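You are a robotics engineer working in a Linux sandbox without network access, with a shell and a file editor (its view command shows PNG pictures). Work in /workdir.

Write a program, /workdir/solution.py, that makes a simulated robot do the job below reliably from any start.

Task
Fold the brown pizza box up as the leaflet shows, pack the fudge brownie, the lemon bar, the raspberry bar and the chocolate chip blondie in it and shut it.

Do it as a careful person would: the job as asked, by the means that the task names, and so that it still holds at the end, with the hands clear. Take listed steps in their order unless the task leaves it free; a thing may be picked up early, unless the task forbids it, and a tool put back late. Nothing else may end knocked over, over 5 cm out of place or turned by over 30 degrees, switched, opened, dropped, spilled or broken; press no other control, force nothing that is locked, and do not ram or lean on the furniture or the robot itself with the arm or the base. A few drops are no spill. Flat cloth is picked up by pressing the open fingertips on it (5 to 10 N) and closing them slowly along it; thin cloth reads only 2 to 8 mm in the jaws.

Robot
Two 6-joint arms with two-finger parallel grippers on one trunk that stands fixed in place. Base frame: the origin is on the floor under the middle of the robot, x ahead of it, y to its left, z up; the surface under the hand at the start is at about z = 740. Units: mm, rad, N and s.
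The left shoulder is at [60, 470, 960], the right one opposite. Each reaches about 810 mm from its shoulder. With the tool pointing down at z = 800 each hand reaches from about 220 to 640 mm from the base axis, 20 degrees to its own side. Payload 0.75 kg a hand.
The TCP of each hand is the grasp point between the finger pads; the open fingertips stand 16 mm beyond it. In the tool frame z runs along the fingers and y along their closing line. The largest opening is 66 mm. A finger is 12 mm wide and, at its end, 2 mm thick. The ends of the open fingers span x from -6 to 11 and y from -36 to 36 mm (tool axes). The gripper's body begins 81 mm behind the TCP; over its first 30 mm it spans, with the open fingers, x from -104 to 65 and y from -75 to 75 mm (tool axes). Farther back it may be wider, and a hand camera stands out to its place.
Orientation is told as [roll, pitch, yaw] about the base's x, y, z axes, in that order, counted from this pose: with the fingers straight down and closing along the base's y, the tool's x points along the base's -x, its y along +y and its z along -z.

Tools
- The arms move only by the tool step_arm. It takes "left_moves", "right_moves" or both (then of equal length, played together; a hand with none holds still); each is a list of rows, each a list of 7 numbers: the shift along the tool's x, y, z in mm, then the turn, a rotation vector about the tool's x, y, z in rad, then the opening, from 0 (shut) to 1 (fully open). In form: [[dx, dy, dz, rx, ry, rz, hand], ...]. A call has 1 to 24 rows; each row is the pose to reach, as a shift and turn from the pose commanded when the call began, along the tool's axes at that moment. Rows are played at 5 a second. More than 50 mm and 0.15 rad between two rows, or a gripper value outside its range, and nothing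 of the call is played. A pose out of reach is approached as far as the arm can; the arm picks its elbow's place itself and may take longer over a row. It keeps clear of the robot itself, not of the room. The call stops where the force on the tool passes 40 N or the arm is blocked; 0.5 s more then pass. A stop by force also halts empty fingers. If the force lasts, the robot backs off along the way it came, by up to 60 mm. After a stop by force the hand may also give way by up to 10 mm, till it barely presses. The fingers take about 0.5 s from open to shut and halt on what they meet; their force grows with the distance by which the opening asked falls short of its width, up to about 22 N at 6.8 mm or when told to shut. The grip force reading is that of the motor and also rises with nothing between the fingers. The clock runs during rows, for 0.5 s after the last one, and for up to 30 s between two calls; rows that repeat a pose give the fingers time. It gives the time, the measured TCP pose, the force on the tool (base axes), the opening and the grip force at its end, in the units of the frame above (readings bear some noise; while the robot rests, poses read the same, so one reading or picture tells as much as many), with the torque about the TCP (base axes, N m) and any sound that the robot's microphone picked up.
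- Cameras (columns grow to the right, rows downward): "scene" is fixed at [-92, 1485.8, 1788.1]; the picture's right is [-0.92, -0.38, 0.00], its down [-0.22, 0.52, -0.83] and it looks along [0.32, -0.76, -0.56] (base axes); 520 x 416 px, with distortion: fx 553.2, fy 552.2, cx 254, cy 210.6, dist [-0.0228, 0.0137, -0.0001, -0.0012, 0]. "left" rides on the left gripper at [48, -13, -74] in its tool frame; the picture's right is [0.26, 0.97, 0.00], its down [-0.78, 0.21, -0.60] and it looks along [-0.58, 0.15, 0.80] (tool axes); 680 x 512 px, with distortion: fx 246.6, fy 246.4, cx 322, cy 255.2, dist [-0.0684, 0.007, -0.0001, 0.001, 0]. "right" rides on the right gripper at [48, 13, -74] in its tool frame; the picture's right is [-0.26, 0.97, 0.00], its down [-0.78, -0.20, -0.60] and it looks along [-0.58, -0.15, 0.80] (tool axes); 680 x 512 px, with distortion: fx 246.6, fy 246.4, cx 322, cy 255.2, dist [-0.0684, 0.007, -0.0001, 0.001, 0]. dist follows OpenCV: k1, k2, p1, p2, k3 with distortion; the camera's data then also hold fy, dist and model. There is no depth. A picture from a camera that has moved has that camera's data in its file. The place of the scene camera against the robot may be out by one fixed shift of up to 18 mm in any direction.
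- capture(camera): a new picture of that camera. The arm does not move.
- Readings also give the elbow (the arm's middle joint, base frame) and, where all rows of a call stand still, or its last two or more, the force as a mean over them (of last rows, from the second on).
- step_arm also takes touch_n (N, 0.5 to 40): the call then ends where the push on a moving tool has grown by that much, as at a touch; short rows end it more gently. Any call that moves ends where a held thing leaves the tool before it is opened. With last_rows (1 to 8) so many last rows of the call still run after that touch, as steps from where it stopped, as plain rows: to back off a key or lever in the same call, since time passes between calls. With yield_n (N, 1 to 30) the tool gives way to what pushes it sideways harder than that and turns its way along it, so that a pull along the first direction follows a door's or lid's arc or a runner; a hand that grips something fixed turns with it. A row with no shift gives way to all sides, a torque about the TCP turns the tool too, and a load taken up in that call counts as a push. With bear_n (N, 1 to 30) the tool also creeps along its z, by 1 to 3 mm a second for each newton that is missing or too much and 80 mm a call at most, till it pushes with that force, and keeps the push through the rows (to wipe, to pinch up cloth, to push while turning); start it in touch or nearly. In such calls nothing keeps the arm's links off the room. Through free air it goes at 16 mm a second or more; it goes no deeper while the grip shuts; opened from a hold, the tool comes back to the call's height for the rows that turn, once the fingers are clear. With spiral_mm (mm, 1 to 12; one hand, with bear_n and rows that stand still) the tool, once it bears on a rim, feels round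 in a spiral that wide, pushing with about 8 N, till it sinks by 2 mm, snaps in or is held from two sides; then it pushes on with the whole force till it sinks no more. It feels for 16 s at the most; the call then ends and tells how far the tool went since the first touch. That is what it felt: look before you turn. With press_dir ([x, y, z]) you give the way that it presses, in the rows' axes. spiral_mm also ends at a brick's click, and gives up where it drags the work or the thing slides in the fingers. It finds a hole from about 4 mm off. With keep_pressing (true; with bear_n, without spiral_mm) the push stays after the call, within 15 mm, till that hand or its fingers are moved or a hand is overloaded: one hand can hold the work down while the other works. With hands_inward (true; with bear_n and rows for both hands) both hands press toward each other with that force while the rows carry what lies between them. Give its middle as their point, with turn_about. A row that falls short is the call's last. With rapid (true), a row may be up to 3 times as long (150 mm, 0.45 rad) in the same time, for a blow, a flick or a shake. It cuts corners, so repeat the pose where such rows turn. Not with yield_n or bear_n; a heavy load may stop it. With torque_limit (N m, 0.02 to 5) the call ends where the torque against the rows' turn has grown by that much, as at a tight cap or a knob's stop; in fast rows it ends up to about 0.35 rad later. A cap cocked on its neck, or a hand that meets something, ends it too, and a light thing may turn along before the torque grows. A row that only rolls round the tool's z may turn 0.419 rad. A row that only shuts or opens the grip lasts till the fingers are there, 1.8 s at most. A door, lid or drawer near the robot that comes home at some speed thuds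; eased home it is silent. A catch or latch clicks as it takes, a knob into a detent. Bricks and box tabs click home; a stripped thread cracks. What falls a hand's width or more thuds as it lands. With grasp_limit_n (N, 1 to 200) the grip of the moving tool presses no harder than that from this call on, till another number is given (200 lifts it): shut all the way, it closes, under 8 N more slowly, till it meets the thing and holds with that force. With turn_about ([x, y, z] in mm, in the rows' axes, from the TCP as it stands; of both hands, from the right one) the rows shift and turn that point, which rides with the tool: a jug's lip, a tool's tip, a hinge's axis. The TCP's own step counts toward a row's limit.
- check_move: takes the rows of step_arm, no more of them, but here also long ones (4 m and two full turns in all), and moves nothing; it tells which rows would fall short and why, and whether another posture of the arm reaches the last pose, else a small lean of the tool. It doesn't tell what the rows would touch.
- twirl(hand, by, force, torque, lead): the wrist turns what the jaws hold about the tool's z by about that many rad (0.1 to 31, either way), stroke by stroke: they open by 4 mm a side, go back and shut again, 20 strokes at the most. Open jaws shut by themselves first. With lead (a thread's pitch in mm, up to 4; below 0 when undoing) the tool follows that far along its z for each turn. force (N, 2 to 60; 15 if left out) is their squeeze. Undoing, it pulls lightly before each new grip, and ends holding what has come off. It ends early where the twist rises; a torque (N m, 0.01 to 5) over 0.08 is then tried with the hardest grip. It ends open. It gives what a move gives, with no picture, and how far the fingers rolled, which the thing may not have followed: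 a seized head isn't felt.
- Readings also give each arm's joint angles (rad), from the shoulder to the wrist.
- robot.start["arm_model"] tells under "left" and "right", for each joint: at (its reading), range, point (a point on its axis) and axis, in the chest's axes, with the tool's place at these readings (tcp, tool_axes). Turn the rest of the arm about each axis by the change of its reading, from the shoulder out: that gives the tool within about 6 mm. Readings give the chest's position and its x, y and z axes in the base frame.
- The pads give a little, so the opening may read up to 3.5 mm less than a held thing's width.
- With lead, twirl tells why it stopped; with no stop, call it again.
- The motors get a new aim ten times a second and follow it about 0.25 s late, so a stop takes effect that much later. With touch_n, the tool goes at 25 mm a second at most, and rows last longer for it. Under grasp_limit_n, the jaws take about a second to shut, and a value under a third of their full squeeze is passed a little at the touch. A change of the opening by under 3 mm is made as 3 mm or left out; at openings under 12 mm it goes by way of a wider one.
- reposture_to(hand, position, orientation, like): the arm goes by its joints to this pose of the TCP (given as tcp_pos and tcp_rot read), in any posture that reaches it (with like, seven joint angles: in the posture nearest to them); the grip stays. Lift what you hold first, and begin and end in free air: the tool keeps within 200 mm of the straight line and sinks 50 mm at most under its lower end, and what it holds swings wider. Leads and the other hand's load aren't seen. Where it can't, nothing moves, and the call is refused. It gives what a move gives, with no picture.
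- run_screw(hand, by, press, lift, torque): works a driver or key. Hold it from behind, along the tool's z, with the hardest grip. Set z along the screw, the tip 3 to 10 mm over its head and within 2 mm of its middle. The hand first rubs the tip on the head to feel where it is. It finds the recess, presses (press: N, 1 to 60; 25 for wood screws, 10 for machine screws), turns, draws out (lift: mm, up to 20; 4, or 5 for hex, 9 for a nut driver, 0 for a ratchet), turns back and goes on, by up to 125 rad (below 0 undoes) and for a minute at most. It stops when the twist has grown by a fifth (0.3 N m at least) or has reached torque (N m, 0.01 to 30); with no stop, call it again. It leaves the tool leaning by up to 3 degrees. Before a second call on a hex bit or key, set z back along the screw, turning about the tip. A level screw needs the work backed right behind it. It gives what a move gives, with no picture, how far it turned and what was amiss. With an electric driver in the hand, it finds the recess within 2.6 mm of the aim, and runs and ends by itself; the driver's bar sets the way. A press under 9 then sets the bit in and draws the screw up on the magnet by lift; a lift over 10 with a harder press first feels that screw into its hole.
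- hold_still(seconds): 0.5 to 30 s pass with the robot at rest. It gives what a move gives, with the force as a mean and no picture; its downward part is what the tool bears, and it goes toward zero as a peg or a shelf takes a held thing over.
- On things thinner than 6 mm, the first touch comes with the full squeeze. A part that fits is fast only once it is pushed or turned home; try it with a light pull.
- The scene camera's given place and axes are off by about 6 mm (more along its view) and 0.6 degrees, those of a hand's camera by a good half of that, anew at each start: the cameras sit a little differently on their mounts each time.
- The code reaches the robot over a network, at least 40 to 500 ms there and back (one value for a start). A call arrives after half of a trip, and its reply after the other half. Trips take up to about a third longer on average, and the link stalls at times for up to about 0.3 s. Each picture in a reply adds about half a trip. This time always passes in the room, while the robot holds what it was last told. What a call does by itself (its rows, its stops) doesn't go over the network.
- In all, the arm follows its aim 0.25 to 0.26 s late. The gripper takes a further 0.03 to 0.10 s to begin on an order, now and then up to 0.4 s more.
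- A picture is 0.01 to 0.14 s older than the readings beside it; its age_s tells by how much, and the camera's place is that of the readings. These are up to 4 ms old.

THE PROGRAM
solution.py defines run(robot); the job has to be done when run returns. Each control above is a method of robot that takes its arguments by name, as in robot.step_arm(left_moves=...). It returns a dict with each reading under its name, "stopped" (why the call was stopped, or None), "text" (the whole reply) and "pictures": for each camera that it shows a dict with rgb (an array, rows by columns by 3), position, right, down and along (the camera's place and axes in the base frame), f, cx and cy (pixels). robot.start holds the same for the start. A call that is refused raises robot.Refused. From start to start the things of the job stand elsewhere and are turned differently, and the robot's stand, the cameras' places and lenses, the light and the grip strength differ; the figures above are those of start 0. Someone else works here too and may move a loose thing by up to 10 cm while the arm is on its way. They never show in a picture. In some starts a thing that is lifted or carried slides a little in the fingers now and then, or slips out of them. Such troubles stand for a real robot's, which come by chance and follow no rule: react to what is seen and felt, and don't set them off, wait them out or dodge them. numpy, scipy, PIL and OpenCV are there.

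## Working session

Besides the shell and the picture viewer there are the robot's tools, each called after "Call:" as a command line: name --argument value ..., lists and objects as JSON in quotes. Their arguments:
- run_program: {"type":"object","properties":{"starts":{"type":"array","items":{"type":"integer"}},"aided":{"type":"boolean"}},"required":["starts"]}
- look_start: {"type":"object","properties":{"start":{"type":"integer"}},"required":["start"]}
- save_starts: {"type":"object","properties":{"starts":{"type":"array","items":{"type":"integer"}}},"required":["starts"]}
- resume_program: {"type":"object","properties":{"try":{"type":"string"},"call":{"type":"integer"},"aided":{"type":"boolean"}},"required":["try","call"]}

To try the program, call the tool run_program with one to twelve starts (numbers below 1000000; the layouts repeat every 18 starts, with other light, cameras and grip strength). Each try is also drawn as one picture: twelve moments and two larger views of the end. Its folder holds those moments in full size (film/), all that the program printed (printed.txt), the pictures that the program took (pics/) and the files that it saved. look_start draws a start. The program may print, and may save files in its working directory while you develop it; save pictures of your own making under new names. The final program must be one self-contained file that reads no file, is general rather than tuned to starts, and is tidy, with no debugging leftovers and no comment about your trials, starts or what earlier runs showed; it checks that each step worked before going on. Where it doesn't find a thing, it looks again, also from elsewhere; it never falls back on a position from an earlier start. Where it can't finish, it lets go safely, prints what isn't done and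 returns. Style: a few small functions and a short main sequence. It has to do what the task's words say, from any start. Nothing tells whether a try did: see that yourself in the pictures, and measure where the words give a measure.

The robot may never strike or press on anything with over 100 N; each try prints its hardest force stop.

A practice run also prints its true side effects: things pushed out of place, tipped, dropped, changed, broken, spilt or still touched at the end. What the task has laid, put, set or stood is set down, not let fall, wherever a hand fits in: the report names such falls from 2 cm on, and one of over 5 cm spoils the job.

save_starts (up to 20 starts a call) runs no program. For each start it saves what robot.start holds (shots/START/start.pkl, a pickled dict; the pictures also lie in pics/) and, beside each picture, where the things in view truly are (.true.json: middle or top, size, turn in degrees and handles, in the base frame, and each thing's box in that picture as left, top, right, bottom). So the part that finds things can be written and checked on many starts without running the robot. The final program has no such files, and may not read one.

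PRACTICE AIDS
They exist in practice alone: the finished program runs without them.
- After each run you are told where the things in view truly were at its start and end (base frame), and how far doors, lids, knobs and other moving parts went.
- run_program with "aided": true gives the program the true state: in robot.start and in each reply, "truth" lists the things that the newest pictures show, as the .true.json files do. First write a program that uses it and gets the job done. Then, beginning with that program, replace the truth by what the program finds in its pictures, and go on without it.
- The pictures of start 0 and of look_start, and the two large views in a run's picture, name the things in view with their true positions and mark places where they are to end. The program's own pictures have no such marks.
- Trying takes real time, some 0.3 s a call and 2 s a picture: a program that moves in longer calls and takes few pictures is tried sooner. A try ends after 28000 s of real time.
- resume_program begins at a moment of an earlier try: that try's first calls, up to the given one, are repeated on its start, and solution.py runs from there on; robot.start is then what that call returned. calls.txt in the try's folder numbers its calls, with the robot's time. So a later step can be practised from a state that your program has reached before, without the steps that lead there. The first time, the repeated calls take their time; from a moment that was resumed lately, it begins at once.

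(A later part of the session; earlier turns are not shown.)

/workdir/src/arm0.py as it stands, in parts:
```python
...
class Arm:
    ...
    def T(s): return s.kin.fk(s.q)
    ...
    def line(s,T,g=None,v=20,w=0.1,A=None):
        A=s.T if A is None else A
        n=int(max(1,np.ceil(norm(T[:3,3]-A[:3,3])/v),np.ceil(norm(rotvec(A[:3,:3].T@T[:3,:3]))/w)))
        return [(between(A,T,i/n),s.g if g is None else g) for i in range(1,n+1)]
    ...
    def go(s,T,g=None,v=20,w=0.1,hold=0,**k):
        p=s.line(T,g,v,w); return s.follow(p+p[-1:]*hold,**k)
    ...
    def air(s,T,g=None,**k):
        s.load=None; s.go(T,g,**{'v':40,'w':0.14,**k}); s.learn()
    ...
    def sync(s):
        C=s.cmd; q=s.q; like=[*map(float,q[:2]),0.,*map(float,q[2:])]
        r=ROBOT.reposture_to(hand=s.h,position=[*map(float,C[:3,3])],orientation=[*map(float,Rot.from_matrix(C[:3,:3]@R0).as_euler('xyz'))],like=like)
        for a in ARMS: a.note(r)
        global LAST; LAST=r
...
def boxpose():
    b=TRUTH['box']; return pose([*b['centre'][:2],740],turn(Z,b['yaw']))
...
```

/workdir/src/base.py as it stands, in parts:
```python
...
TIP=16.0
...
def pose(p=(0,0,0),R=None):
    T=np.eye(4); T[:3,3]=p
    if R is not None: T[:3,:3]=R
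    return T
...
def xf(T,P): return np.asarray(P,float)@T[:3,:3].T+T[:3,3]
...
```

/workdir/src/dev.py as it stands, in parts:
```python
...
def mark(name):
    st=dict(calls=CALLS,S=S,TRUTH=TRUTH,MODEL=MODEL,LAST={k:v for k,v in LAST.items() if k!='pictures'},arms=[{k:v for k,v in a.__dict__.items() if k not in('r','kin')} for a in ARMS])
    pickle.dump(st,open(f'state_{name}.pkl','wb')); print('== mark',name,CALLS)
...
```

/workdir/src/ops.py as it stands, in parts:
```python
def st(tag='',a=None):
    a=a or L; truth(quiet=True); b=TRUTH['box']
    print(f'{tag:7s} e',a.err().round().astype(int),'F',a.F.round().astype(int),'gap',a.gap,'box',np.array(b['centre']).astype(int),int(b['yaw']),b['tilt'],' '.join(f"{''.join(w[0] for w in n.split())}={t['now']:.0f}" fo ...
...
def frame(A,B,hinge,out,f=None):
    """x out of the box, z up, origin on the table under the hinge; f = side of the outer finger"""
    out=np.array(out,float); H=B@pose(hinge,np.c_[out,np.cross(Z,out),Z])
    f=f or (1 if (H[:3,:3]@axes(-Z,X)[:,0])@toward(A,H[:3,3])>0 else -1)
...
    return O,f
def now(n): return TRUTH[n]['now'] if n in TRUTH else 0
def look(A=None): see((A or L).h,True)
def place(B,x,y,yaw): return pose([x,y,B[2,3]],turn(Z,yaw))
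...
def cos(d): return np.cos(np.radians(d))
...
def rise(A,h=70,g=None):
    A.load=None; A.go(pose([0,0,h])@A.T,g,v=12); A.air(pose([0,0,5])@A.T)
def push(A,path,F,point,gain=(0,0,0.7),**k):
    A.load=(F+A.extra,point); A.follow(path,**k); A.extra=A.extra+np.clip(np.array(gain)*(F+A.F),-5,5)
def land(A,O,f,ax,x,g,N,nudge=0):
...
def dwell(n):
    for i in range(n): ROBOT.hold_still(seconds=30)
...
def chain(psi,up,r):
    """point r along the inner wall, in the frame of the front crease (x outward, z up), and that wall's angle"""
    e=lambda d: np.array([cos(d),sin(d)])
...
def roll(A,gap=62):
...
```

```bash
cd /workdir && ls && ls src && wc -l src/*.py
```

```text
last.py
mk.py
off.py
pics
runs
shots
solution.py
src
start0
t1.py
t2.py
t3.py
t4.py
t5.py
t6.py
t7.py
t8.py
tools.py
top.py
v
arm0.py
base.py
dev.py
e1.py
e2.py
e3.py
e4.py
e5.py
e6.py
kin.py
ops.py
x0.py
   77 src/arm0.py
   22 src/base.py
   24 src/dev.py
   19 src/e1.py
    4 src/e2.py
   29 src/e3.py
   23 src/e4.py
   21 src/e5.py
    2 src/e6.py
   35 src/kin.py
  131 src/ops.py
   26 src/x0.py
  413 total
```

```bash
cd /workdir && cat src/base.py src/kin.py src/arm0.py src/dev.py
```

```text
import numpy as np, pickle, cv2
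from scipy.spatial.transform import Rotation as Rot
from numpy.linalg import inv, norm
np.set_printoptions(precision=1,suppress=True,linewidth=220)
R0=np.diag([-1.,1,-1])
TIP=16.0
def rot_of(rpy): return Rot.from_euler('xyz',rpy).as_matrix()@R0
def pose(p=(0,0,0),R=None):
    T=np.eye(4); T[:3,3]=p
    if R is not None: T[:3,:3]=R
    return T
def turn(axis,deg): return Rot.from_rotvec(np.radians(deg)*np.array(axis,float)/norm(axis)).as_matrix()
def about(point,axis,deg):
    R=turn(axis,deg); return pose(np.array(point)-R@point,R)
def axes(z,y):
    z=np.array(z,float); z/=norm(z); y=np.array(y,float); y-=z*(y@z); y/=norm(y); return np.c_[np.cross(y,z),y,z]
def at(p,R,local=(0,0,TIP)): return pose(np.array(p,float)-R@local,R)
def rotvec(R): return Rot.from_matrix(R).as_rotvec()
def between(A,B,t):
    return pose(A[:3,3]+(B[:3,3]-A[:3,3])*t,A[:3,:3]@Rot.from_rotvec(rotvec(A[:3,:3].T@B[:3,:3])*t).as_matrix())
def xf(T,P): return np.asarray(P,float)@T[:3,:3].T+T[:3,3]
X,Y,Z=np.eye(3)
JOINTS = [0, 1, 3, 4, 5, 6]
class Kin:
    def __init__(s, m, chest):
        s.axis = np.array(m['axis'])[JOINTS]; s.axis /= np.linalg.norm(s.axis, axis=1)[:, None]
        s.point = np.array(m['point'])[JOINTS] + chest
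        s.at = np.array(m['at'])[JOINTS]; s.range = np.array(m['range'])[JOINTS]
        u, _, vt = np.linalg.svd(np.array(m['tool_axes']).T)
        s.home = pose(np.array(m['tcp']) + chest, u @ vt)
    def links(s, q):
        Rs = Rot.from_rotvec(s.axis * (q - s.at)[:, None]).as_matrix()
        R = np.eye(3); t = np.zeros(3); A = []; P = []
        for a, p, Ri in zip(s.axis, s.point, Rs):
            A.append(R @ a); P.append(R @ p + t)
            t = t + R @ (p - Ri @ p); R = R @ Ri
        return pose(t, R) @ s.home, np.array(A), np.array(P)
    def fk(s, q, jac=False):
        T, A, P = s.links(q)
        return (T, np.vstack([np.cross(A, T[:3, 3] - P).T, A.T])) if jac else T
    def weight(s, q):
        T, A, P = s.links(q)
        masses = [(P[2], 2), (P[4], 5), (T[:3, 3] - 120 * T[:3, 2], 6)]
        return sum((A * np.cross(p - P, -Z)).sum(1) * (np.arange(6) < n) for p, n in masses) * 9.81e-3
    def torque(s, q, F, point):
        T, A, P = s.links(q)
        return (A * np.cross(xf(T, point) - P, F)).sum(1) / 1000
    def ik(s, T, q):
        q = np.array(q, float); W = np.array([1, 1, 1, 200, 200, 200.])
        for _ in range(40):
            C, J = s.fk(q, True)
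            e = W * np.r_[T[:3, 3] - C[:3, 3], Rot.from_matrix(T[:3, :3] @ C[:3, :3].T).as_rotvec()]
            if np.linalg.norm(e) < 0.02: break
            J = J * W[:, None]
            dq = np.linalg.solve(J.T @ J + 4 * np.eye(6), J.T @ e)
            q = np.clip(q + dq * min(1, 0.4 / np.abs(dq).max()), *s.range.T)
        return q, np.linalg.norm(e)
LOG=[]
class Arm:
    def __init__(s,robot,h,state=None):
        s.r=robot; s.h=h; st=robot.start
        s.kin=Kin(MODEL[h],np.array([0,0,960.]))
        s.note(st); s.q=s.qr.copy(); s.lean=np.zeros(6); s.load=None; s.bias=np.zeros(6); s.g=st[h+'_finger_gap']/66
        s.cmd=pose(s.read[:3,3]+[0,0,3.5],R0)
        if state: s.q,s.lean,s.g,s.cmd=state
    def note(s,r):
        s.read=pose(r[s.h+'_tcp_pos'],rot_of(r[s.h+'_tcp_rot'])); s.qr=s.kin.ik(s.read,np.array(r[s.h+'_joint angles'])[JOINTS])[0]
        s.F=np.array(r[s.h+'_contact_force']); s.M=np.array(r[s.h+'_moment']); s.gap=r[s.h+'_finger_gap']
    @property
    def T(s): return s.kin.fk(s.q)
    def aim(s,q,lean):
        g=s.kin.weight(q); tau=s.kin.torque(q,*s.load) if s.load is not None else 0
        lead=np.array([0,11,0,0,0,0])-np.array([0,2.7,0,0,0,0])*g+np.array([5,5.6,3,11,7,30])*tau+lean*(np.array([2.2,7,4.5,3,3.5,2.5])+np.array([0,1.05,0.7,0,0,0])*np.abs(g-tau))
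        return s.kin.fk(q+s.bias+lead/1000)
    def line(s,T,g=None,v=20,w=0.1,A=None):
        A=s.T if A is None else A
        n=int(max(1,np.ceil(norm(T[:3,3]-A[:3,3])/v),np.ceil(norm(rotvec(A[:3,:3].T@T[:3,:3]))/w)))
        return [(between(A,T,i/n),s.g if g is None else g) for i in range(1,n+1)]
    def aims(s,path):
        out=[]; last=s.cmd
        for T,g in path:
            q,e=s.kin.ik(T,s.q)
            if e>0.5: raise RuntimeError(f'{s.h} unreachable {T[:3,3]} {e} {q}')
            s.lean=np.clip(s.lean+(q-s.q)/0.002,-1,1); s.q=q; C=s.aim(q,s.lean)
            n=int(max(1,np.ceil(norm(C[:3,3]-last[:3,3])/48),np.ceil(norm(rotvec(last[:3,:3].T@C[:3,:3]))/0.145)))
            out+=[(between(last,C,i/n),g) for i in range(1,n+1)]; last=C; s.g=g
        return out
    def rows(s,aims):
        D=[inv(s.cmd)@C for C,_ in aims]; s.cmd=aims[-1][0]
        return [[*map(float,d[:3,3]),*map(float,rotvec(d[:3,:3])),float(g)] for d,(_,g) in zip(D,aims)]
    def follow(s,path,**k): return play({s:path},**k)
    def go(s,T,g=None,v=20,w=0.1,hold=0,**k):
        p=s.line(T,g,v,w); return s.follow(p+p[-1:]*hold,**k)
    def learn(s): s.bias=s.bias+s.q-s.qr; s.q=s.qr.copy()
    def air(s,T,g=None,**k):
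        s.load=None; s.go(T,g,**{'v':40,'w':0.14,**k}); s.learn()
    def touch(s,T,depth=5):
        s.go(pose([0,0,-depth])@T,v=4); dz=s.read[2,3]-T[2,3]; s.q=s.qr.copy(); return dz
    def bear(s,path,n,**k): return s.follow(path,bear_n=n,press_dir=[*map(float,s.cmd[:3,:3].T@-Z)],**k)
    def sync(s):
        C=s.cmd; q=s.q; like=[*map(float,q[:2]),0.,*map(float,q[2:])]
        r=ROBOT.reposture_to(hand=s.h,position=[*map(float,C[:3,3])],orientation=[*map(float,Rot.from_matrix(C[:3,:3]@R0).as_euler('xyz'))],like=like)
        for a in ARMS: a.note(r)
        global LAST; LAST=r
    def err(s): return s.read[:3,3]-s.T[:3,3]
def play(paths,**k):
    A={a:a.aims(p) for a,p in paths.items()}; n=max(map(len,A.values()))
    A={a:v+v[-1:]*(n-len(v)) for a,v in A.items()}
    for i in range(0,n,24):
        r=ROBOT.step_arm(**{a.h+'_moves':a.rows(v[i:i+24]) for a,v in A.items()},**k)
        for a in ARMS: a.note(r)
        extra=[l for l in r['text'].split('\n') if not l.startswith(('left_','right_','time_s','chest','left joints','right joints','stops so far','hardest press'))]
        if extra: print('   !',extra)
        for a in A:
            if a.h+' hand out of reach' in r['text']: a.cmd=a.aim(a.qr,a.lean); a.q=a.qr.copy()
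        if r['stopped']:
            for a in A: a.q=a.qr.copy(); a.lean=np.zeros(6); a.cmd=a.read.copy()
            break
    global LAST; LAST=r
    return r
TRUTH={}
def see(c,quiet=False):
    r=ROBOT.capture(camera=c); truth(r,quiet); return r['pictures'][c]
def truth(r=None,quiet=False):
    r=r or LAST
    for t in r.get('truth',[]): TRUTH[t['name'].replace('brown pizza box','').strip() or 'box']=t
    names=[t['name'].replace('brown pizza box','').strip() for t in r.get('truth',[]) if 'now' in t and abs(t['now'])>0.5]
    b=TRUTH.get('box')
    if b and not quiet: print('  box',b['centre'],b['yaw'],'tilt',b['tilt'],{n:TRUTH[n]['now'] for n in names})
def boxpose():
    b=TRUTH['box']; return pose([*b['centre'][:2],740],turn(Z,b['yaw']))
def setup(robot):
    global ROBOT,ARMS,MODEL,LAST
    ROBOT=robot; LAST=robot.start; MODEL=robot.start['arm_model']; ARMS=[Arm(robot,'left'),Arm(robot,'right')]; truth(); return ARMS
import base64
CALLS=0; S={}
class Counted:
    def __init__(s,r): s._r=r; s.start=r.start; s.Refused=r.Refused
    def __getattr__(s,n):
        f=getattr(s._r,n)
        def g(**k):
            global CALLS
            r=f(**k); CALLS+=1; return r
        return g
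def mark(name):
    st=dict(calls=CALLS,S=S,TRUTH=TRUTH,MODEL=MODEL,LAST={k:v for k,v in LAST.items() if k!='pictures'},arms=[{k:v for k,v in a.__dict__.items() if k not in('r','kin')} for a in ARMS])
    pickle.dump(st,open(f'state_{name}.pkl','wb')); print('== mark',name,CALLS)
def run(robot):
    global ROBOT,ARMS,MODEL,LAST,CALLS,L,R
    robot=Counted(robot)
    if RESUME:
        st=pickle.loads(base64.b64decode(RESUME)); CALLS=st['calls']; S.update(st['S']); TRUTH.update(st['TRUTH']); MODEL=st['MODEL']; LAST=st['LAST']; ROBOT=robot
        ARMS=[]
        for d in st['arms']:
            a=Arm.__new__(Arm); a.__dict__.update(d); a.r=robot; a.kin=Kin(MODEL[a.h],np.array([0,0,960.])); ARMS.append(a)
    else: setup(robot)
    L,R=ARMS
    main()
```

```bash
cd /workdir && cat src/ops.py src/e6.py mk.py last.py
```

```text
def st(tag='',a=None):
    a=a or L; truth(quiet=True); b=TRUTH['box']
    print(f'{tag:7s} e',a.err().round().astype(int),'F',a.F.round().astype(int),'gap',a.gap,'box',np.array(b['centre']).astype(int),int(b['yaw']),b['tilt'],' '.join(f"{''.join(w[0] for w in n.split())}={t['now']:.0f}" for n,t in TRUTH.items() if 'now' in t and abs(t['now'])>0.7))
def toward(A,p):
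    d=A.kin.point[1]-p; d[2]=0; return d/norm(d)
PITCH=[0]
def frame(A,B,hinge,out,f=None):
    """x out of the box, z up, origin on the table under the hinge; f = side of the outer finger"""
    out=np.array(out,float); H=B@pose(hinge,np.c_[out,np.cross(Z,out),Z])
    f=f or (1 if (H[:3,:3]@axes(-Z,X)[:,0])@toward(A,H[:3,3])>0 else -1)
    def O(x,z,a,gap=66,finger=1): return H@at([x,0,z],turn(-Y,a)@axes(-Z,f*X)@turn(Y,-PITCH[0]),(0,f*finger*gap/2,TIP))
    return O,f
def now(n): return TRUTH[n]['now'] if n in TRUTH else 0
def look(A=None): see((A or L).h,True)
def place(B,x,y,yaw): return pose([x,y,B[2,3]],turn(Z,yaw))
def sin(d): return np.sin(np.radians(d))
def cos(d): return np.cos(np.radians(d))
def tan(d): return np.tan(np.radians(d))
def rise(A,h=70,g=None):
    A.load=None; A.go(pose([0,0,h])@A.T,g,v=12); A.air(pose([0,0,5])@A.T)
def push(A,path,F,point,gain=(0,0,0.7),**k):
    A.load=(F+A.extra,point); A.follow(path,**k); A.extra=A.extra+np.clip(np.array(gain)*(F+A.F),-5,5)
def land(A,O,f,ax,x,g,N,nudge=0):
    a=-4.5
    A.air(O(x+nudge,90,a,g),g=g/66); A.sync(); A.air(O(x+nudge,20,a,g),v=20); A.air(O(x+nudge,6,a,g),v=5)
    if nudge: A.air(O(x+nudge,2,a,g),v=5); A.air(O(x,1.5,a,g),v=3)
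    A.go(O(x,-1,a,g),v=4); A.extra=np.zeros(3); z=-0.5
    push(A,[(O(x,z,a,g),g/66)]*2,-0.6*N*Z,(0,f*20,TIP))
    for i in range(14):
        a+=0.4
        push(A,[(O(x,z,a,g),g/66)]*2,-N*Z,(0,0,TIP)); share=-(A.M@ax)/(0.033*A.F[2])
        if share>0.2 and A.F[2]>0.8*N: break
    return a,z+g*sin(-a)
def pinch(A,B,name,hinge,out,W,N=27,G=6,f=None,th=0,steps=((0,6),(12,9),(24,9),(36,3),(48,2)),nudge=0,bmax=12):
    O,f=frame(A,B,hinge,out,f); o=B[:3,:3]@out; ax=np.cross(o,Z); w=W*cos(th); b=min(66-w-3,bmax); g=min(66,w+b+4)
    a,z=land(A,O,f,ax,w-4 if nudge else g-b,g,N,nudge)
    push(A,[(A.T,0.15)]*7,-N*Z,(0,0,TIP),grasp_limit_n=G)
    x=xf(inv(B@pose(hinge,np.c_[out,np.cross(Z,out),Z]))@A.T,(0,-f*A.gap/2,TIP))[0]; log=[]
    for a2,dx in steps:
        a2=a2 or a; t=np.linspace(0,1,8 if a2!=a else 4)[1:]; d=A.gap
        push(A,[(O(x-dx*u,z,a+(a2-a)*u,d,-1),0.15) for u in t],-N*Z-0.3*N*o,(0,-30*f,TIP)); a=a2; x-=dx
        truth(quiet=True); log.append(f'a{a:.0f}:{now(name):.0f},g{A.gap:.0f},F{A.F@o:.0f}/{A.F[2]:.0f}')
        if A.gap<w-14: break
    A.load=(-5*Z,(0,0,TIP)); A.go(A.T,hold=1)
    rise(A,70,min(1,(A.gap+12)/66)); truth(quiet=True); print('  pinch',*log,'rest',now(name))
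def clamp(A,B,hinge,out,W,th,f=None,beta=None):
    O,f=frame(A,B,hinge,out,f)
    if beta is None: beta=np.clip(42-th,0,25)
    m=90-beta-th; E=np.array([W*cos(th),1.35+W*sin(th)]); u=np.array([sin(beta),cos(beta)]); n=np.array([cos(beta),-sin(beta)])
    s=min((E[1]-2.5)/cos(beta),26*cos(m)+4); gap=min(66,s*tan(m)+2.7/cos(m)+14); P=E-s*u+7*n
    A.air(O(*(P+70*u),-beta,gap),g=gap/66,grasp_limit_n=200); A.air(O(*(P+(s+8)*u),-beta,gap),v=20); A.air(O(*(P+3*u),-beta,gap),v=8); A.go(O(*P,-beta,gap))
    A.go(A.T,g=0)
    r=W-s-2; A.go(O(r*u[0],1.35+r*u[1],-beta,0),v=4,hold=2); st(f'clamp{s:.0f}',A)
    return r,90-beta
def slide(A,B,B2):
    D=B2@inv(B); T=A.T; A.go(D@T,v=15,w=0.05); st('slide',A); return B2
def swing(A,B,hinge,out,r,a,b,f=None):
    O,f=frame(A,B,hinge,out,f)
    A.follow([(O(r*cos(u),1.35+r*sin(u),u-90,0),0) for u in np.linspace(a,b,int(abs(b-a)/5)+2)[1:]]); st(f'sw{b}',A)
def dwell(n):
    for i in range(n): ROBOT.hold_still(seconds=30)
def let_go(A,g=0.35):
    A.go(A.T,g=g,hold=1); A.air(A.T@pose([0,0,-60])); st('free',A)
def fold(name,hinge,out,W=53,to=None,to2=None,top=137,wait=2):
    for i in range(8):
        O,f=frame(L,boxpose(),hinge,out); L.air(O(10,90,0,0),g=1)
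        look(); th=now(name); B=boxpose()
        if th>18: break
        pinch(L,B,name,hinge,out,W,th=th)
    r,u=clamp(L,B,hinge,out,W,th)
    swing(L,B,hinge,out,r,u,90)
    if to: B=slide(L,B,place(B,*to))
    swing(L,B,hinge,out,r,90,top); dwell(wait); swing(L,B,hinge,out,r,top,90)
    if to2: B=slide(L,B,place(B,*to2))
    let_go(L); look()
def ear(A,name,sx,sy,N=13,p=(15,31),wait=1,tilt=5):
    c=xf(boxpose(),[sx*60,sy*80,0]); A.air(at(c+[0,0,130],A.T[:3,:3] if A.T[2,2]<-0.9 else axes(-Z,Y)),g=1); look(); B=boxpose()
    u=-sx*X; v=-sy*Y; P=np.array([sx*91.4,sy*93.3,2.7])+p[0]*u+p[1]*v
    d=lambda g: u*cos(g)+v*sin(g)
    f=1 if (B[:3,:3]@axes(-Z,d(-90))[:,0])@toward(A,xf(B,P))>0 else -1
    def O(g,gap,z=0): return B@at(P+z*Z,turn(np.cross(d(g),Z),tilt)@axes(-Z,f*d(g)),(0,-f*gap/2,TIP))
    A.air(O(-132,66,100),g=1,grasp_limit_n=200); A.sync(); A.air(O(-132,66,62)); A.air(O(-132,66,8),v=12); st('over')
    A.go(O(-132,66,-1),v=4); A.extra=np.zeros(3); pt=(0,-20*f,TIP)
    for i in range(2): push(A,[(O(-132,66,-0.5),1)]*2,-N*Z,pt)
    keys=[(-132,66),(-110,60),(-85,45),(-65,28),(-48,14),(-43,4)]
    def seg(k0,k1): push(A,[(O(a,b,-0.5),b/66) for a,b in np.linspace(k0,k1,6)[1:]],-N*Z,pt)
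    for k0,k1 in zip(keys,keys[1:]): seg(k0,k1)
    st('in'); dwell(wait)
    keys=[(-43,A.gap+3),(-60,26),(-85,46),(-120,60)]
    for k0,k1 in zip(keys,keys[1:]): seg(k0,k1)
    st('open'); rise(A,80); st('free')
def chain(psi,up,r):
    """point r along the inner wall, in the frame of the front crease (x outward, z up), and that wall's angle"""
    e=lambda d: np.array([cos(d),sin(d)])
    return np.array([0,1.35])+53.2*e(psi)+6.6*e(psi+up/4)+r*e(psi+up)
def front(A):
    out=-Y; hinge=[0,-153,0]; name='inner wall'; up=lambda: now('inner wall')+now('wall top')
    for i in range(8):
        O,f=frame(A,boxpose(),hinge,out); A.air(O(10,110,0,0),g=1); look(); B=boxpose(); print('  upper',now('wall top'),now('inner wall'),now('front wall'))
        if up()>22: break
        pinch(A,B,name,[0,-156.3,0],out,52.3,th=up(),steps=((0,6),(12,9),(24,7),(33,3),(40,2)))
    PITCH[0]=15; r,u=clamp(A,B,[0,-156.3,0],out,52.3,up(),beta=12); mark('fc')
    swing(A,B,[0,-156.3,0],out,r,u,90); B=slide(A,B,place(B,400,205,-3))
    O,f=frame(A,B,[0,-96.5,0],out)
    A.follow([(O(*chain(0,b,r),b-90,0),0) for b in np.linspace(90,150,13)[1:]]); st('150'); dwell(1)
    p=chain(0,150,r+3)+[0.7,1.2]
    A.go(O(*p,60,18),g=18/66,hold=1); st('loose'); PITCH[0]=0
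    A.go(O(*p,30,24),g=24/66); A.go(O(*p,5,30),g=30/66); st('upright')
    q=chain(0,180,r+3); A.extra=np.zeros(3)
    A.go(O(q[0],9,5,30),v=3); st('down')
    for i in range(2): push(A,[(O(q[0],8,5,30),30/66)]*3,-18*Z,(0,f*15,TIP))
    st('flat'); dwell(1); A.load=None
    A.go(O(*p,5,30),v=4); A.go(O(75,45,0,66),g=1,v=6); rise(A,60); look(); st('rest')
def front2(A):
    out=-Y
    for i in range(4):
        O,f=frame(A,boxpose(),[0,-96.5,0],out); A.air(O(30,130,0,0),g=1); look(); B=boxpose(); st('look'); psi=now('front wall')
        if psi>42: break
        w=53.2*cos(psi)+max(0,6.6*cos(psi+now('wall top')))+1.35
        pinch(A,B,'front wall',[0,-96.5,0],out,w,nudge=12 if w>54 else 0,bmax=22,steps=((0,4),(12,6),(24,4),(36,2),(48,2)))
def roll(A,gap=62):
    B=boxpose(); O,f=frame(A,B,[0,-96.5,0],-Y); psi,up=now('front wall'),now('inner wall')+now('wall top')
    p=chain(psi,up,44)+[0,2]
    A.air(O(*(p+[0,50]),0,gap,-1),g=gap/66,grasp_limit_n=200); A.sync(); A.air(O(*(p+[0,12]),0,gap,-1),v=10); k0=(psi,up)
    for k1 in [(psi,up+1),(64,up+10),(74,up+22),(86,135)]:
        A.follow([(O(*(chain(a,b,44)+[0,2]),0,gap,-1),gap/66) for a,b in np.linspace(k0,k1,6)[1:]]); st(f'{k1}'); k0=k1
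    x,z=chain(*k0,44)+[0,2]
    for g,zz in ((45,25),(30,18),(18,12),(0,10)):
        A.go(O(6,zz,0,max(g,9),1),g=g/66,v=3,hold=1); st(f'g{g}'); print([l for l in LAST['text'].split('\n') if 'sound' in l or 'click' in l])
    A.go(A.T,g=0,hold=5); st('hold'); look()
    A.go(A.T,g=0.5,hold=2); st('open'); rise(A,90); look(); st('free')
def main():
    front(L); mark('fr'); front2(L); mark('f2'); roll(L); mark('ro')
import sys,base64,pickle,glob
exp=sys.argv[1]; res='RESUME=None\n'
if len(sys.argv)>2:
    d=glob.glob(f'runs/{int(sys.argv[2]):03d}_*')[0] if sys.argv[2].isdigit() else sys.argv[2]
    b=open(glob.glob(f'{d}/**/state_{sys.argv[3]}.pkl',recursive=True)[0],'rb').read()
    res=f'RESUME={base64.b64encode(b)!r}\n'; print('try',d,'call',pickle.loads(b)['calls'])
open('solution.py','w').write(''.join(open(f'src/{f}.py').read() for f in ['base','kin','arm0','dev','ops',exp])+res)
import sys,glob,os
from tools import *
d=sorted(glob.glob('runs/*'),key=os.path.getmtime)[-1]
a=sys.argv[1:]
if a and a[0].startswith('runs/'): d=a.pop(0)
print(d)
if not a or a[0]!='q': print(open(d+'/printed.txt').read()[-9000:])
else: a.pop(0)
f=[x for x in sorted(glob.glob(d+'/pics/*.png')) if not os.path.basename(x).startswith('000')]
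if a: f=eval('f['+a[0]+']')
print([os.path.basename(x)[:-4] for x in f])
if f: sheet(f,'v/a.png',2 if len(f)<=4 else 3 if len(f)<=9 else 4,1.0 if len(f)<=2 else 0.9 if len(f)<=4 else 0.66 if len(f)<=9 else 0.5)
```

```bash
cd /workdir && cat runs/051*/printed.txt | cut -c1-220 | tail -60; tail -5 runs/051*/calls.txt | cut -c1-200; ls runs/051*
```

```text
  upper -0.0 0.0 0.3
   ! ['stopped in row 2 (left hand): the held thing left the tool; the commanded pose is now the measured one']
  pinch a-2:0,g60,F14/26 a12:8,g60,F15/28 a24:16,g59,F13/27 a33:27,g58,F14/28 a40:37,g57,F11/22 rest 13.8
  upper 0.4 13.8 -0.0
  pinch a-2:14,g58,F14/25 a12:27,g57,F13/27 a24:38,g56,F14/27 a33:48,g54,F15/27 a40:58,g52,F11/27 rest 28.1
  upper 0.3 28.1 -0.0
clamp21 e [ 1 -3  2] F [ 2 -6  1] gap 2.1 box [410 279 741] -4 0 lfe=85 ls=71 lbe=-1 wt=10 iw=66 rs=70 rbe=-1 rfe=80
== mark fc 233
sw90    e [ 1 -2  2] F [ 2 -4  2] gap 2.1 box [410 279 742] -4 0 lfe=85 ls=71 lbe=-1 wt=10 iw=78 rs=70 rbe=-1 rfe=80
slide   e [1 1 1] F [-3  6  2] gap 2.3 box [399 206 742] -3 0 lfe=84 ls=71 lbe=-1 wt=9 iw=78 rs=70 rbe=-1 rfe=80
150     e [ 4 -2  6] F [-2  3 15] gap 2.1 box [400 201 741] -4 0 lfe=84 ls=71 fw=7 lbe=-1 wt=9 iw=132 rs=70 rbe=-1 rfe=80
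loose   e [ 3 -8 14] F [-4  0 20] gap 18.3 box [400 201 741] -4 0 lfe=84 ls=71 fw=3 lbe=-1 wt=5 iw=124 rs=70 rbe=-1 rfe=80
upright e [ 1 -3  2] F [-2  3  4] gap 30.1 box [401 211 742] -4 0 lfe=84 ls=71 lbe=-1 wt=5 iw=126 rs=70 rbe=-1 rfe=80
down    e [ 0 -3  3] F [-1 -1  7] gap 29.8 box [401 213 742] -4 0 lfe=84 ls=71 lbe=-1 wt=5 iw=152 rs=70 rbe=-1 rfe=80
flat    e [ 1  0 -3] F [ 2 -1 20] gap 30.5 box [401 213 742] -4 0 lfe=84 ls=71 lbe=-1 wt=25 iw=155 rs=70 rbe=-1 rfe=80
rest    e [0 0 0] F [ 0  1 -2] gap 65.9 box [402 215 742] -4 0 lfe=84 ls=71 lbe=-1 wt=12 iw=93 rs=70 rbe=-1 rfe=80
== mark fr 249
look    e [0 0 0] F [ 4 -5 -2] gap 65.9 box [402 215 742] -4 0 lfe=84 ls=71 lbe=-1 wt=12 iw=93 rs=70 rbe=-1 rfe=80
  pinch a-2:0,g65,F13/26 a12:15,g64,F14/29 a24:28,g63,F13/27 a36:40,g62,F10/27 a48:52,g60,F9/26 rest 22.2
look    e [0 0 0] F [-3  4 -1] gap 65.6 box [401 240 742] -5 0 lfe=85 ls=71 fw=22 lbe=-1 wt=12 iw=92 rs=70 rbe=-1 rfe=80
  pinch a-2:25,g64,F13/25 a12:50,g55,F12/28 a24:96,g24,F7/20 rest 46.2
look    e [0 0 0] F [-2  4 -1] gap 65.7 box [401 267 742] -6 0 lfe=85 ls=71 fw=46 lbe=-1 wt=10 iw=75 rs=71 rbe=-1 rfe=80
== mark f2 300
(46.1, 85.9) e [0 0 0] F [1 0 1] gap 61.7 box [401 267 742] -6 0 lfe=85 ls=71 fw=46 lbe=-1 wt=10 iw=79 rs=71 rbe=-1 rfe=80
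(64, 94.9) e [ 0  0 -3] F [ 3 -4  0] gap 61.7 box [401 268 742] -6 0 lfe=85 ls=71 fw=46 lbe=-1 wt=10 iw=87 rs=71 rbe=-1 rfe=80
(74, 106.9) e [-1  1 -1] F [ 2 -2  1] gap 61.7 box [401 268 742] -6 0 lfe=85 ls=71 fw=46 lbe=-1 wt=10 iw=87 rs=71 rbe=-1 rfe=80
(86, 135) e [ 1 -1  1] F [-1  0  3] gap 61.7 box [402 284 742] -6 0 lfe=85 ls=71 fw=22 lbe=-1 wt=12 iw=98 rs=71 rbe=-1 rfe=79
g45     e [ 0 -1 -1] F [ 2 -4  0] gap 45.1 box [406 314 742] -6 0 lfe=85 ls=71 fw=17 lbe=-1 wt=12 iw=98 rs=71 rbe=-1 rfe=79
[]
g30     e [0 0 0] F [-3  3  2] gap 30.1 box [407 320 742] -6 0 lfe=85 ls=71 fw=26 lbe=-1 wt=11 iw=85 rs=71 rbe=-1 rfe=79
[]
g18     e [2 0 3] F [-3  4  8] gap 22.1 box [407 314 742] -6 0 lfe=85 ls=71 fw=21 lbe=-1 wt=17 iw=81 rs=71 rbe=-1 rfe=79
[]
g0      e [4 1 5] F [-3  6  8] gap 20.9 box [408 311 742] -6 0 lfe=85 ls=71 fw=20 lbe=-1 wt=20 iw=79 rs=71 rbe=-1 rfe=79
[]
hold    e [4 0 5] F [-4  5  8] gap 20.9 box [408 310 742] -6 0 lfe=85 ls=71 fw=20 lbe=-1 wt=20 iw=79 rs=71 rbe=-1 rfe=79
open    e [3 0 5] F [-1  2 -1] gap 32.8 box [408 311 742] -6 0 lfe=85 ls=71 fw=23 lbe=-1 wt=11 iw=78 rs=71 rbe=-1 rfe=79
free    e [0 0 0] F [ 1  0 -2] gap 32.7 box [406 303 741] -6 0 lfe=85 ls=71 fw=33 lbe=-1 wt=10 iw=77 rs=71 rbe=-1 rfe=79
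== mark ro 317
313 636.8 s capture
314 639.4 s step_arm
315 641.7 s step_arm
316 642.7 s step_arm
317 643.0 s capture
calls.txt
film
film.png
pics
printed.txt
solution.py
state_f2.pkl
state_fc.pkl
state_fr.pkl
state_ro.pkl
```

```bash
cd /workdir
cat > src/e7.py <<'E'
def drag(A,B2,point=(0,10),N=14):
    c=xf(boxpose(),[*point,0]); O,f=frame(A,boxpose(),[point[0],point[1],0],-Y); A.air(O(33,130,0),g=1); look(); B=boxpose()
    O,f=frame(A,B,[point[0],point[1],2.7],-Y); ax=np.cross(B[:3,:3]@-Y,Z)
    a,z=land(A,O,f,ax,33,66,N); D=B2@inv(B); d=(B2-B)[:3,3]; T=O(33,-0.5,a)
    p=A.line(D@T,v=10,w=0.04,A=T)
    for i in range(0,len(p),5): push(A,p[i:i+5],-N*Z+0.4*N*d/norm(d),(0,0,TIP)); st('drag')
    A.load=(-4*Z,(0,0,TIP)); A.go(A.T,hold=1); rise(A,80)
def raise_front(A,N=25,G=6):
    out=-Y; hinge=[0,-96.5,0]
    O,f=frame(A,boxpose(),hinge,out); A.air(O(30,130,0,0),g=1); look(); B=boxpose(); st('look'); psi=now('front wall')
    w=53.2*cos(psi)+max(0,6.6*cos(psi+now('wall top')))+1.35
    O,f=frame(A,B,hinge,out); o=B[:3,:3]@out; ax=np.cross(o,Z)
    a,z=land(A,O,f,ax,w-4,66,N,12)
    x=w-4-66; k0=(a,66,0)
    for k1 in [(a,60,4),(14,54,9),(26,46,12),(38,39,13)]:
        push(A,[(O(x-dx,z,a,g,-1),g/66) for a,g,dx in np.linspace(k0,k1,7)[1:]],-N*Z-0.3*N*o,(0,-30*f,TIP),grasp_limit_n=G); k0=k1; st(f'{k1[0]:.0f}')
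    look(); dwell(1); st('dwell')
    push(A,[(O(x-dx,z,a,g,-1),g/66) for a,g,dx in np.linspace(k0,(30,66,13),5)[1:]],-0.5*N*Z,(0,-30*f,TIP)); st('open')
    A.load=None; A.go(A.T@pose([0,0,-30]),v=6); st('back'); A.air(A.T@pose([0,0,-70]),v=10); st('free')
def roll2(A):
    O,f=frame(A,boxpose(),[0,-96.5,0],-Y); A.air(O(20,140,0,0),g=1,grasp_limit_n=200); look(); st('look')
    B=boxpose(); O,f=frame(A,B,[0,-96.5,0],-Y); psi,up=now('front wall'),now('inner wall')+now('wall top')
    p=chain(psi,up,45)+[0,1.5]; gap=66; print(p)
    A.air(O(*(p+[0,40]),0,gap,-1)); A.sync(); A.air(O(*(p+[0,8]),0,gap,-1),v=10)
    q=np.array([-38,42.])
    mid=np.array([-33,55.])
    for t in (p,(p+mid)/2,mid,q): A.go(O(*t,0,gap,-1),v=3); st('push')
    look()
    x0=q[0]
    for g,zz in ((50,38),(40,32),(30,22),(18,14),(9,12)):
        A.go(O(x0+8-(50-g)*-0.55,zz,0,g,-1),g=g/66,v=3,hold=1); st(f'g{g}')
    A.go(A.T,g=0,hold=5); st('hold'); look()
    A.go(A.T,g=0.4,hold=2); st('open'); rise(A,90); look(); st('free')
def main():
    drag(L,place(boxpose(),405,165,-4)); mark('dr')
    O,f=frame(L,boxpose(),[0,-96.5,0],-Y); L.air(O(30,130,0,0),g=1); look(); B=boxpose(); st('look')
    pinch(L,B,'front wall',[0,-96.5,0],-Y,61,nudge=12,bmax=22,steps=((0,4),(12,6),(24,4),(36,2),(48,2))); mark('p1')
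    raise_front(L); mark('p2'); roll2(L); mark('ro')
E
python mk.py e7 51 fr
```

```text
try runs/051_start0 call 249
```

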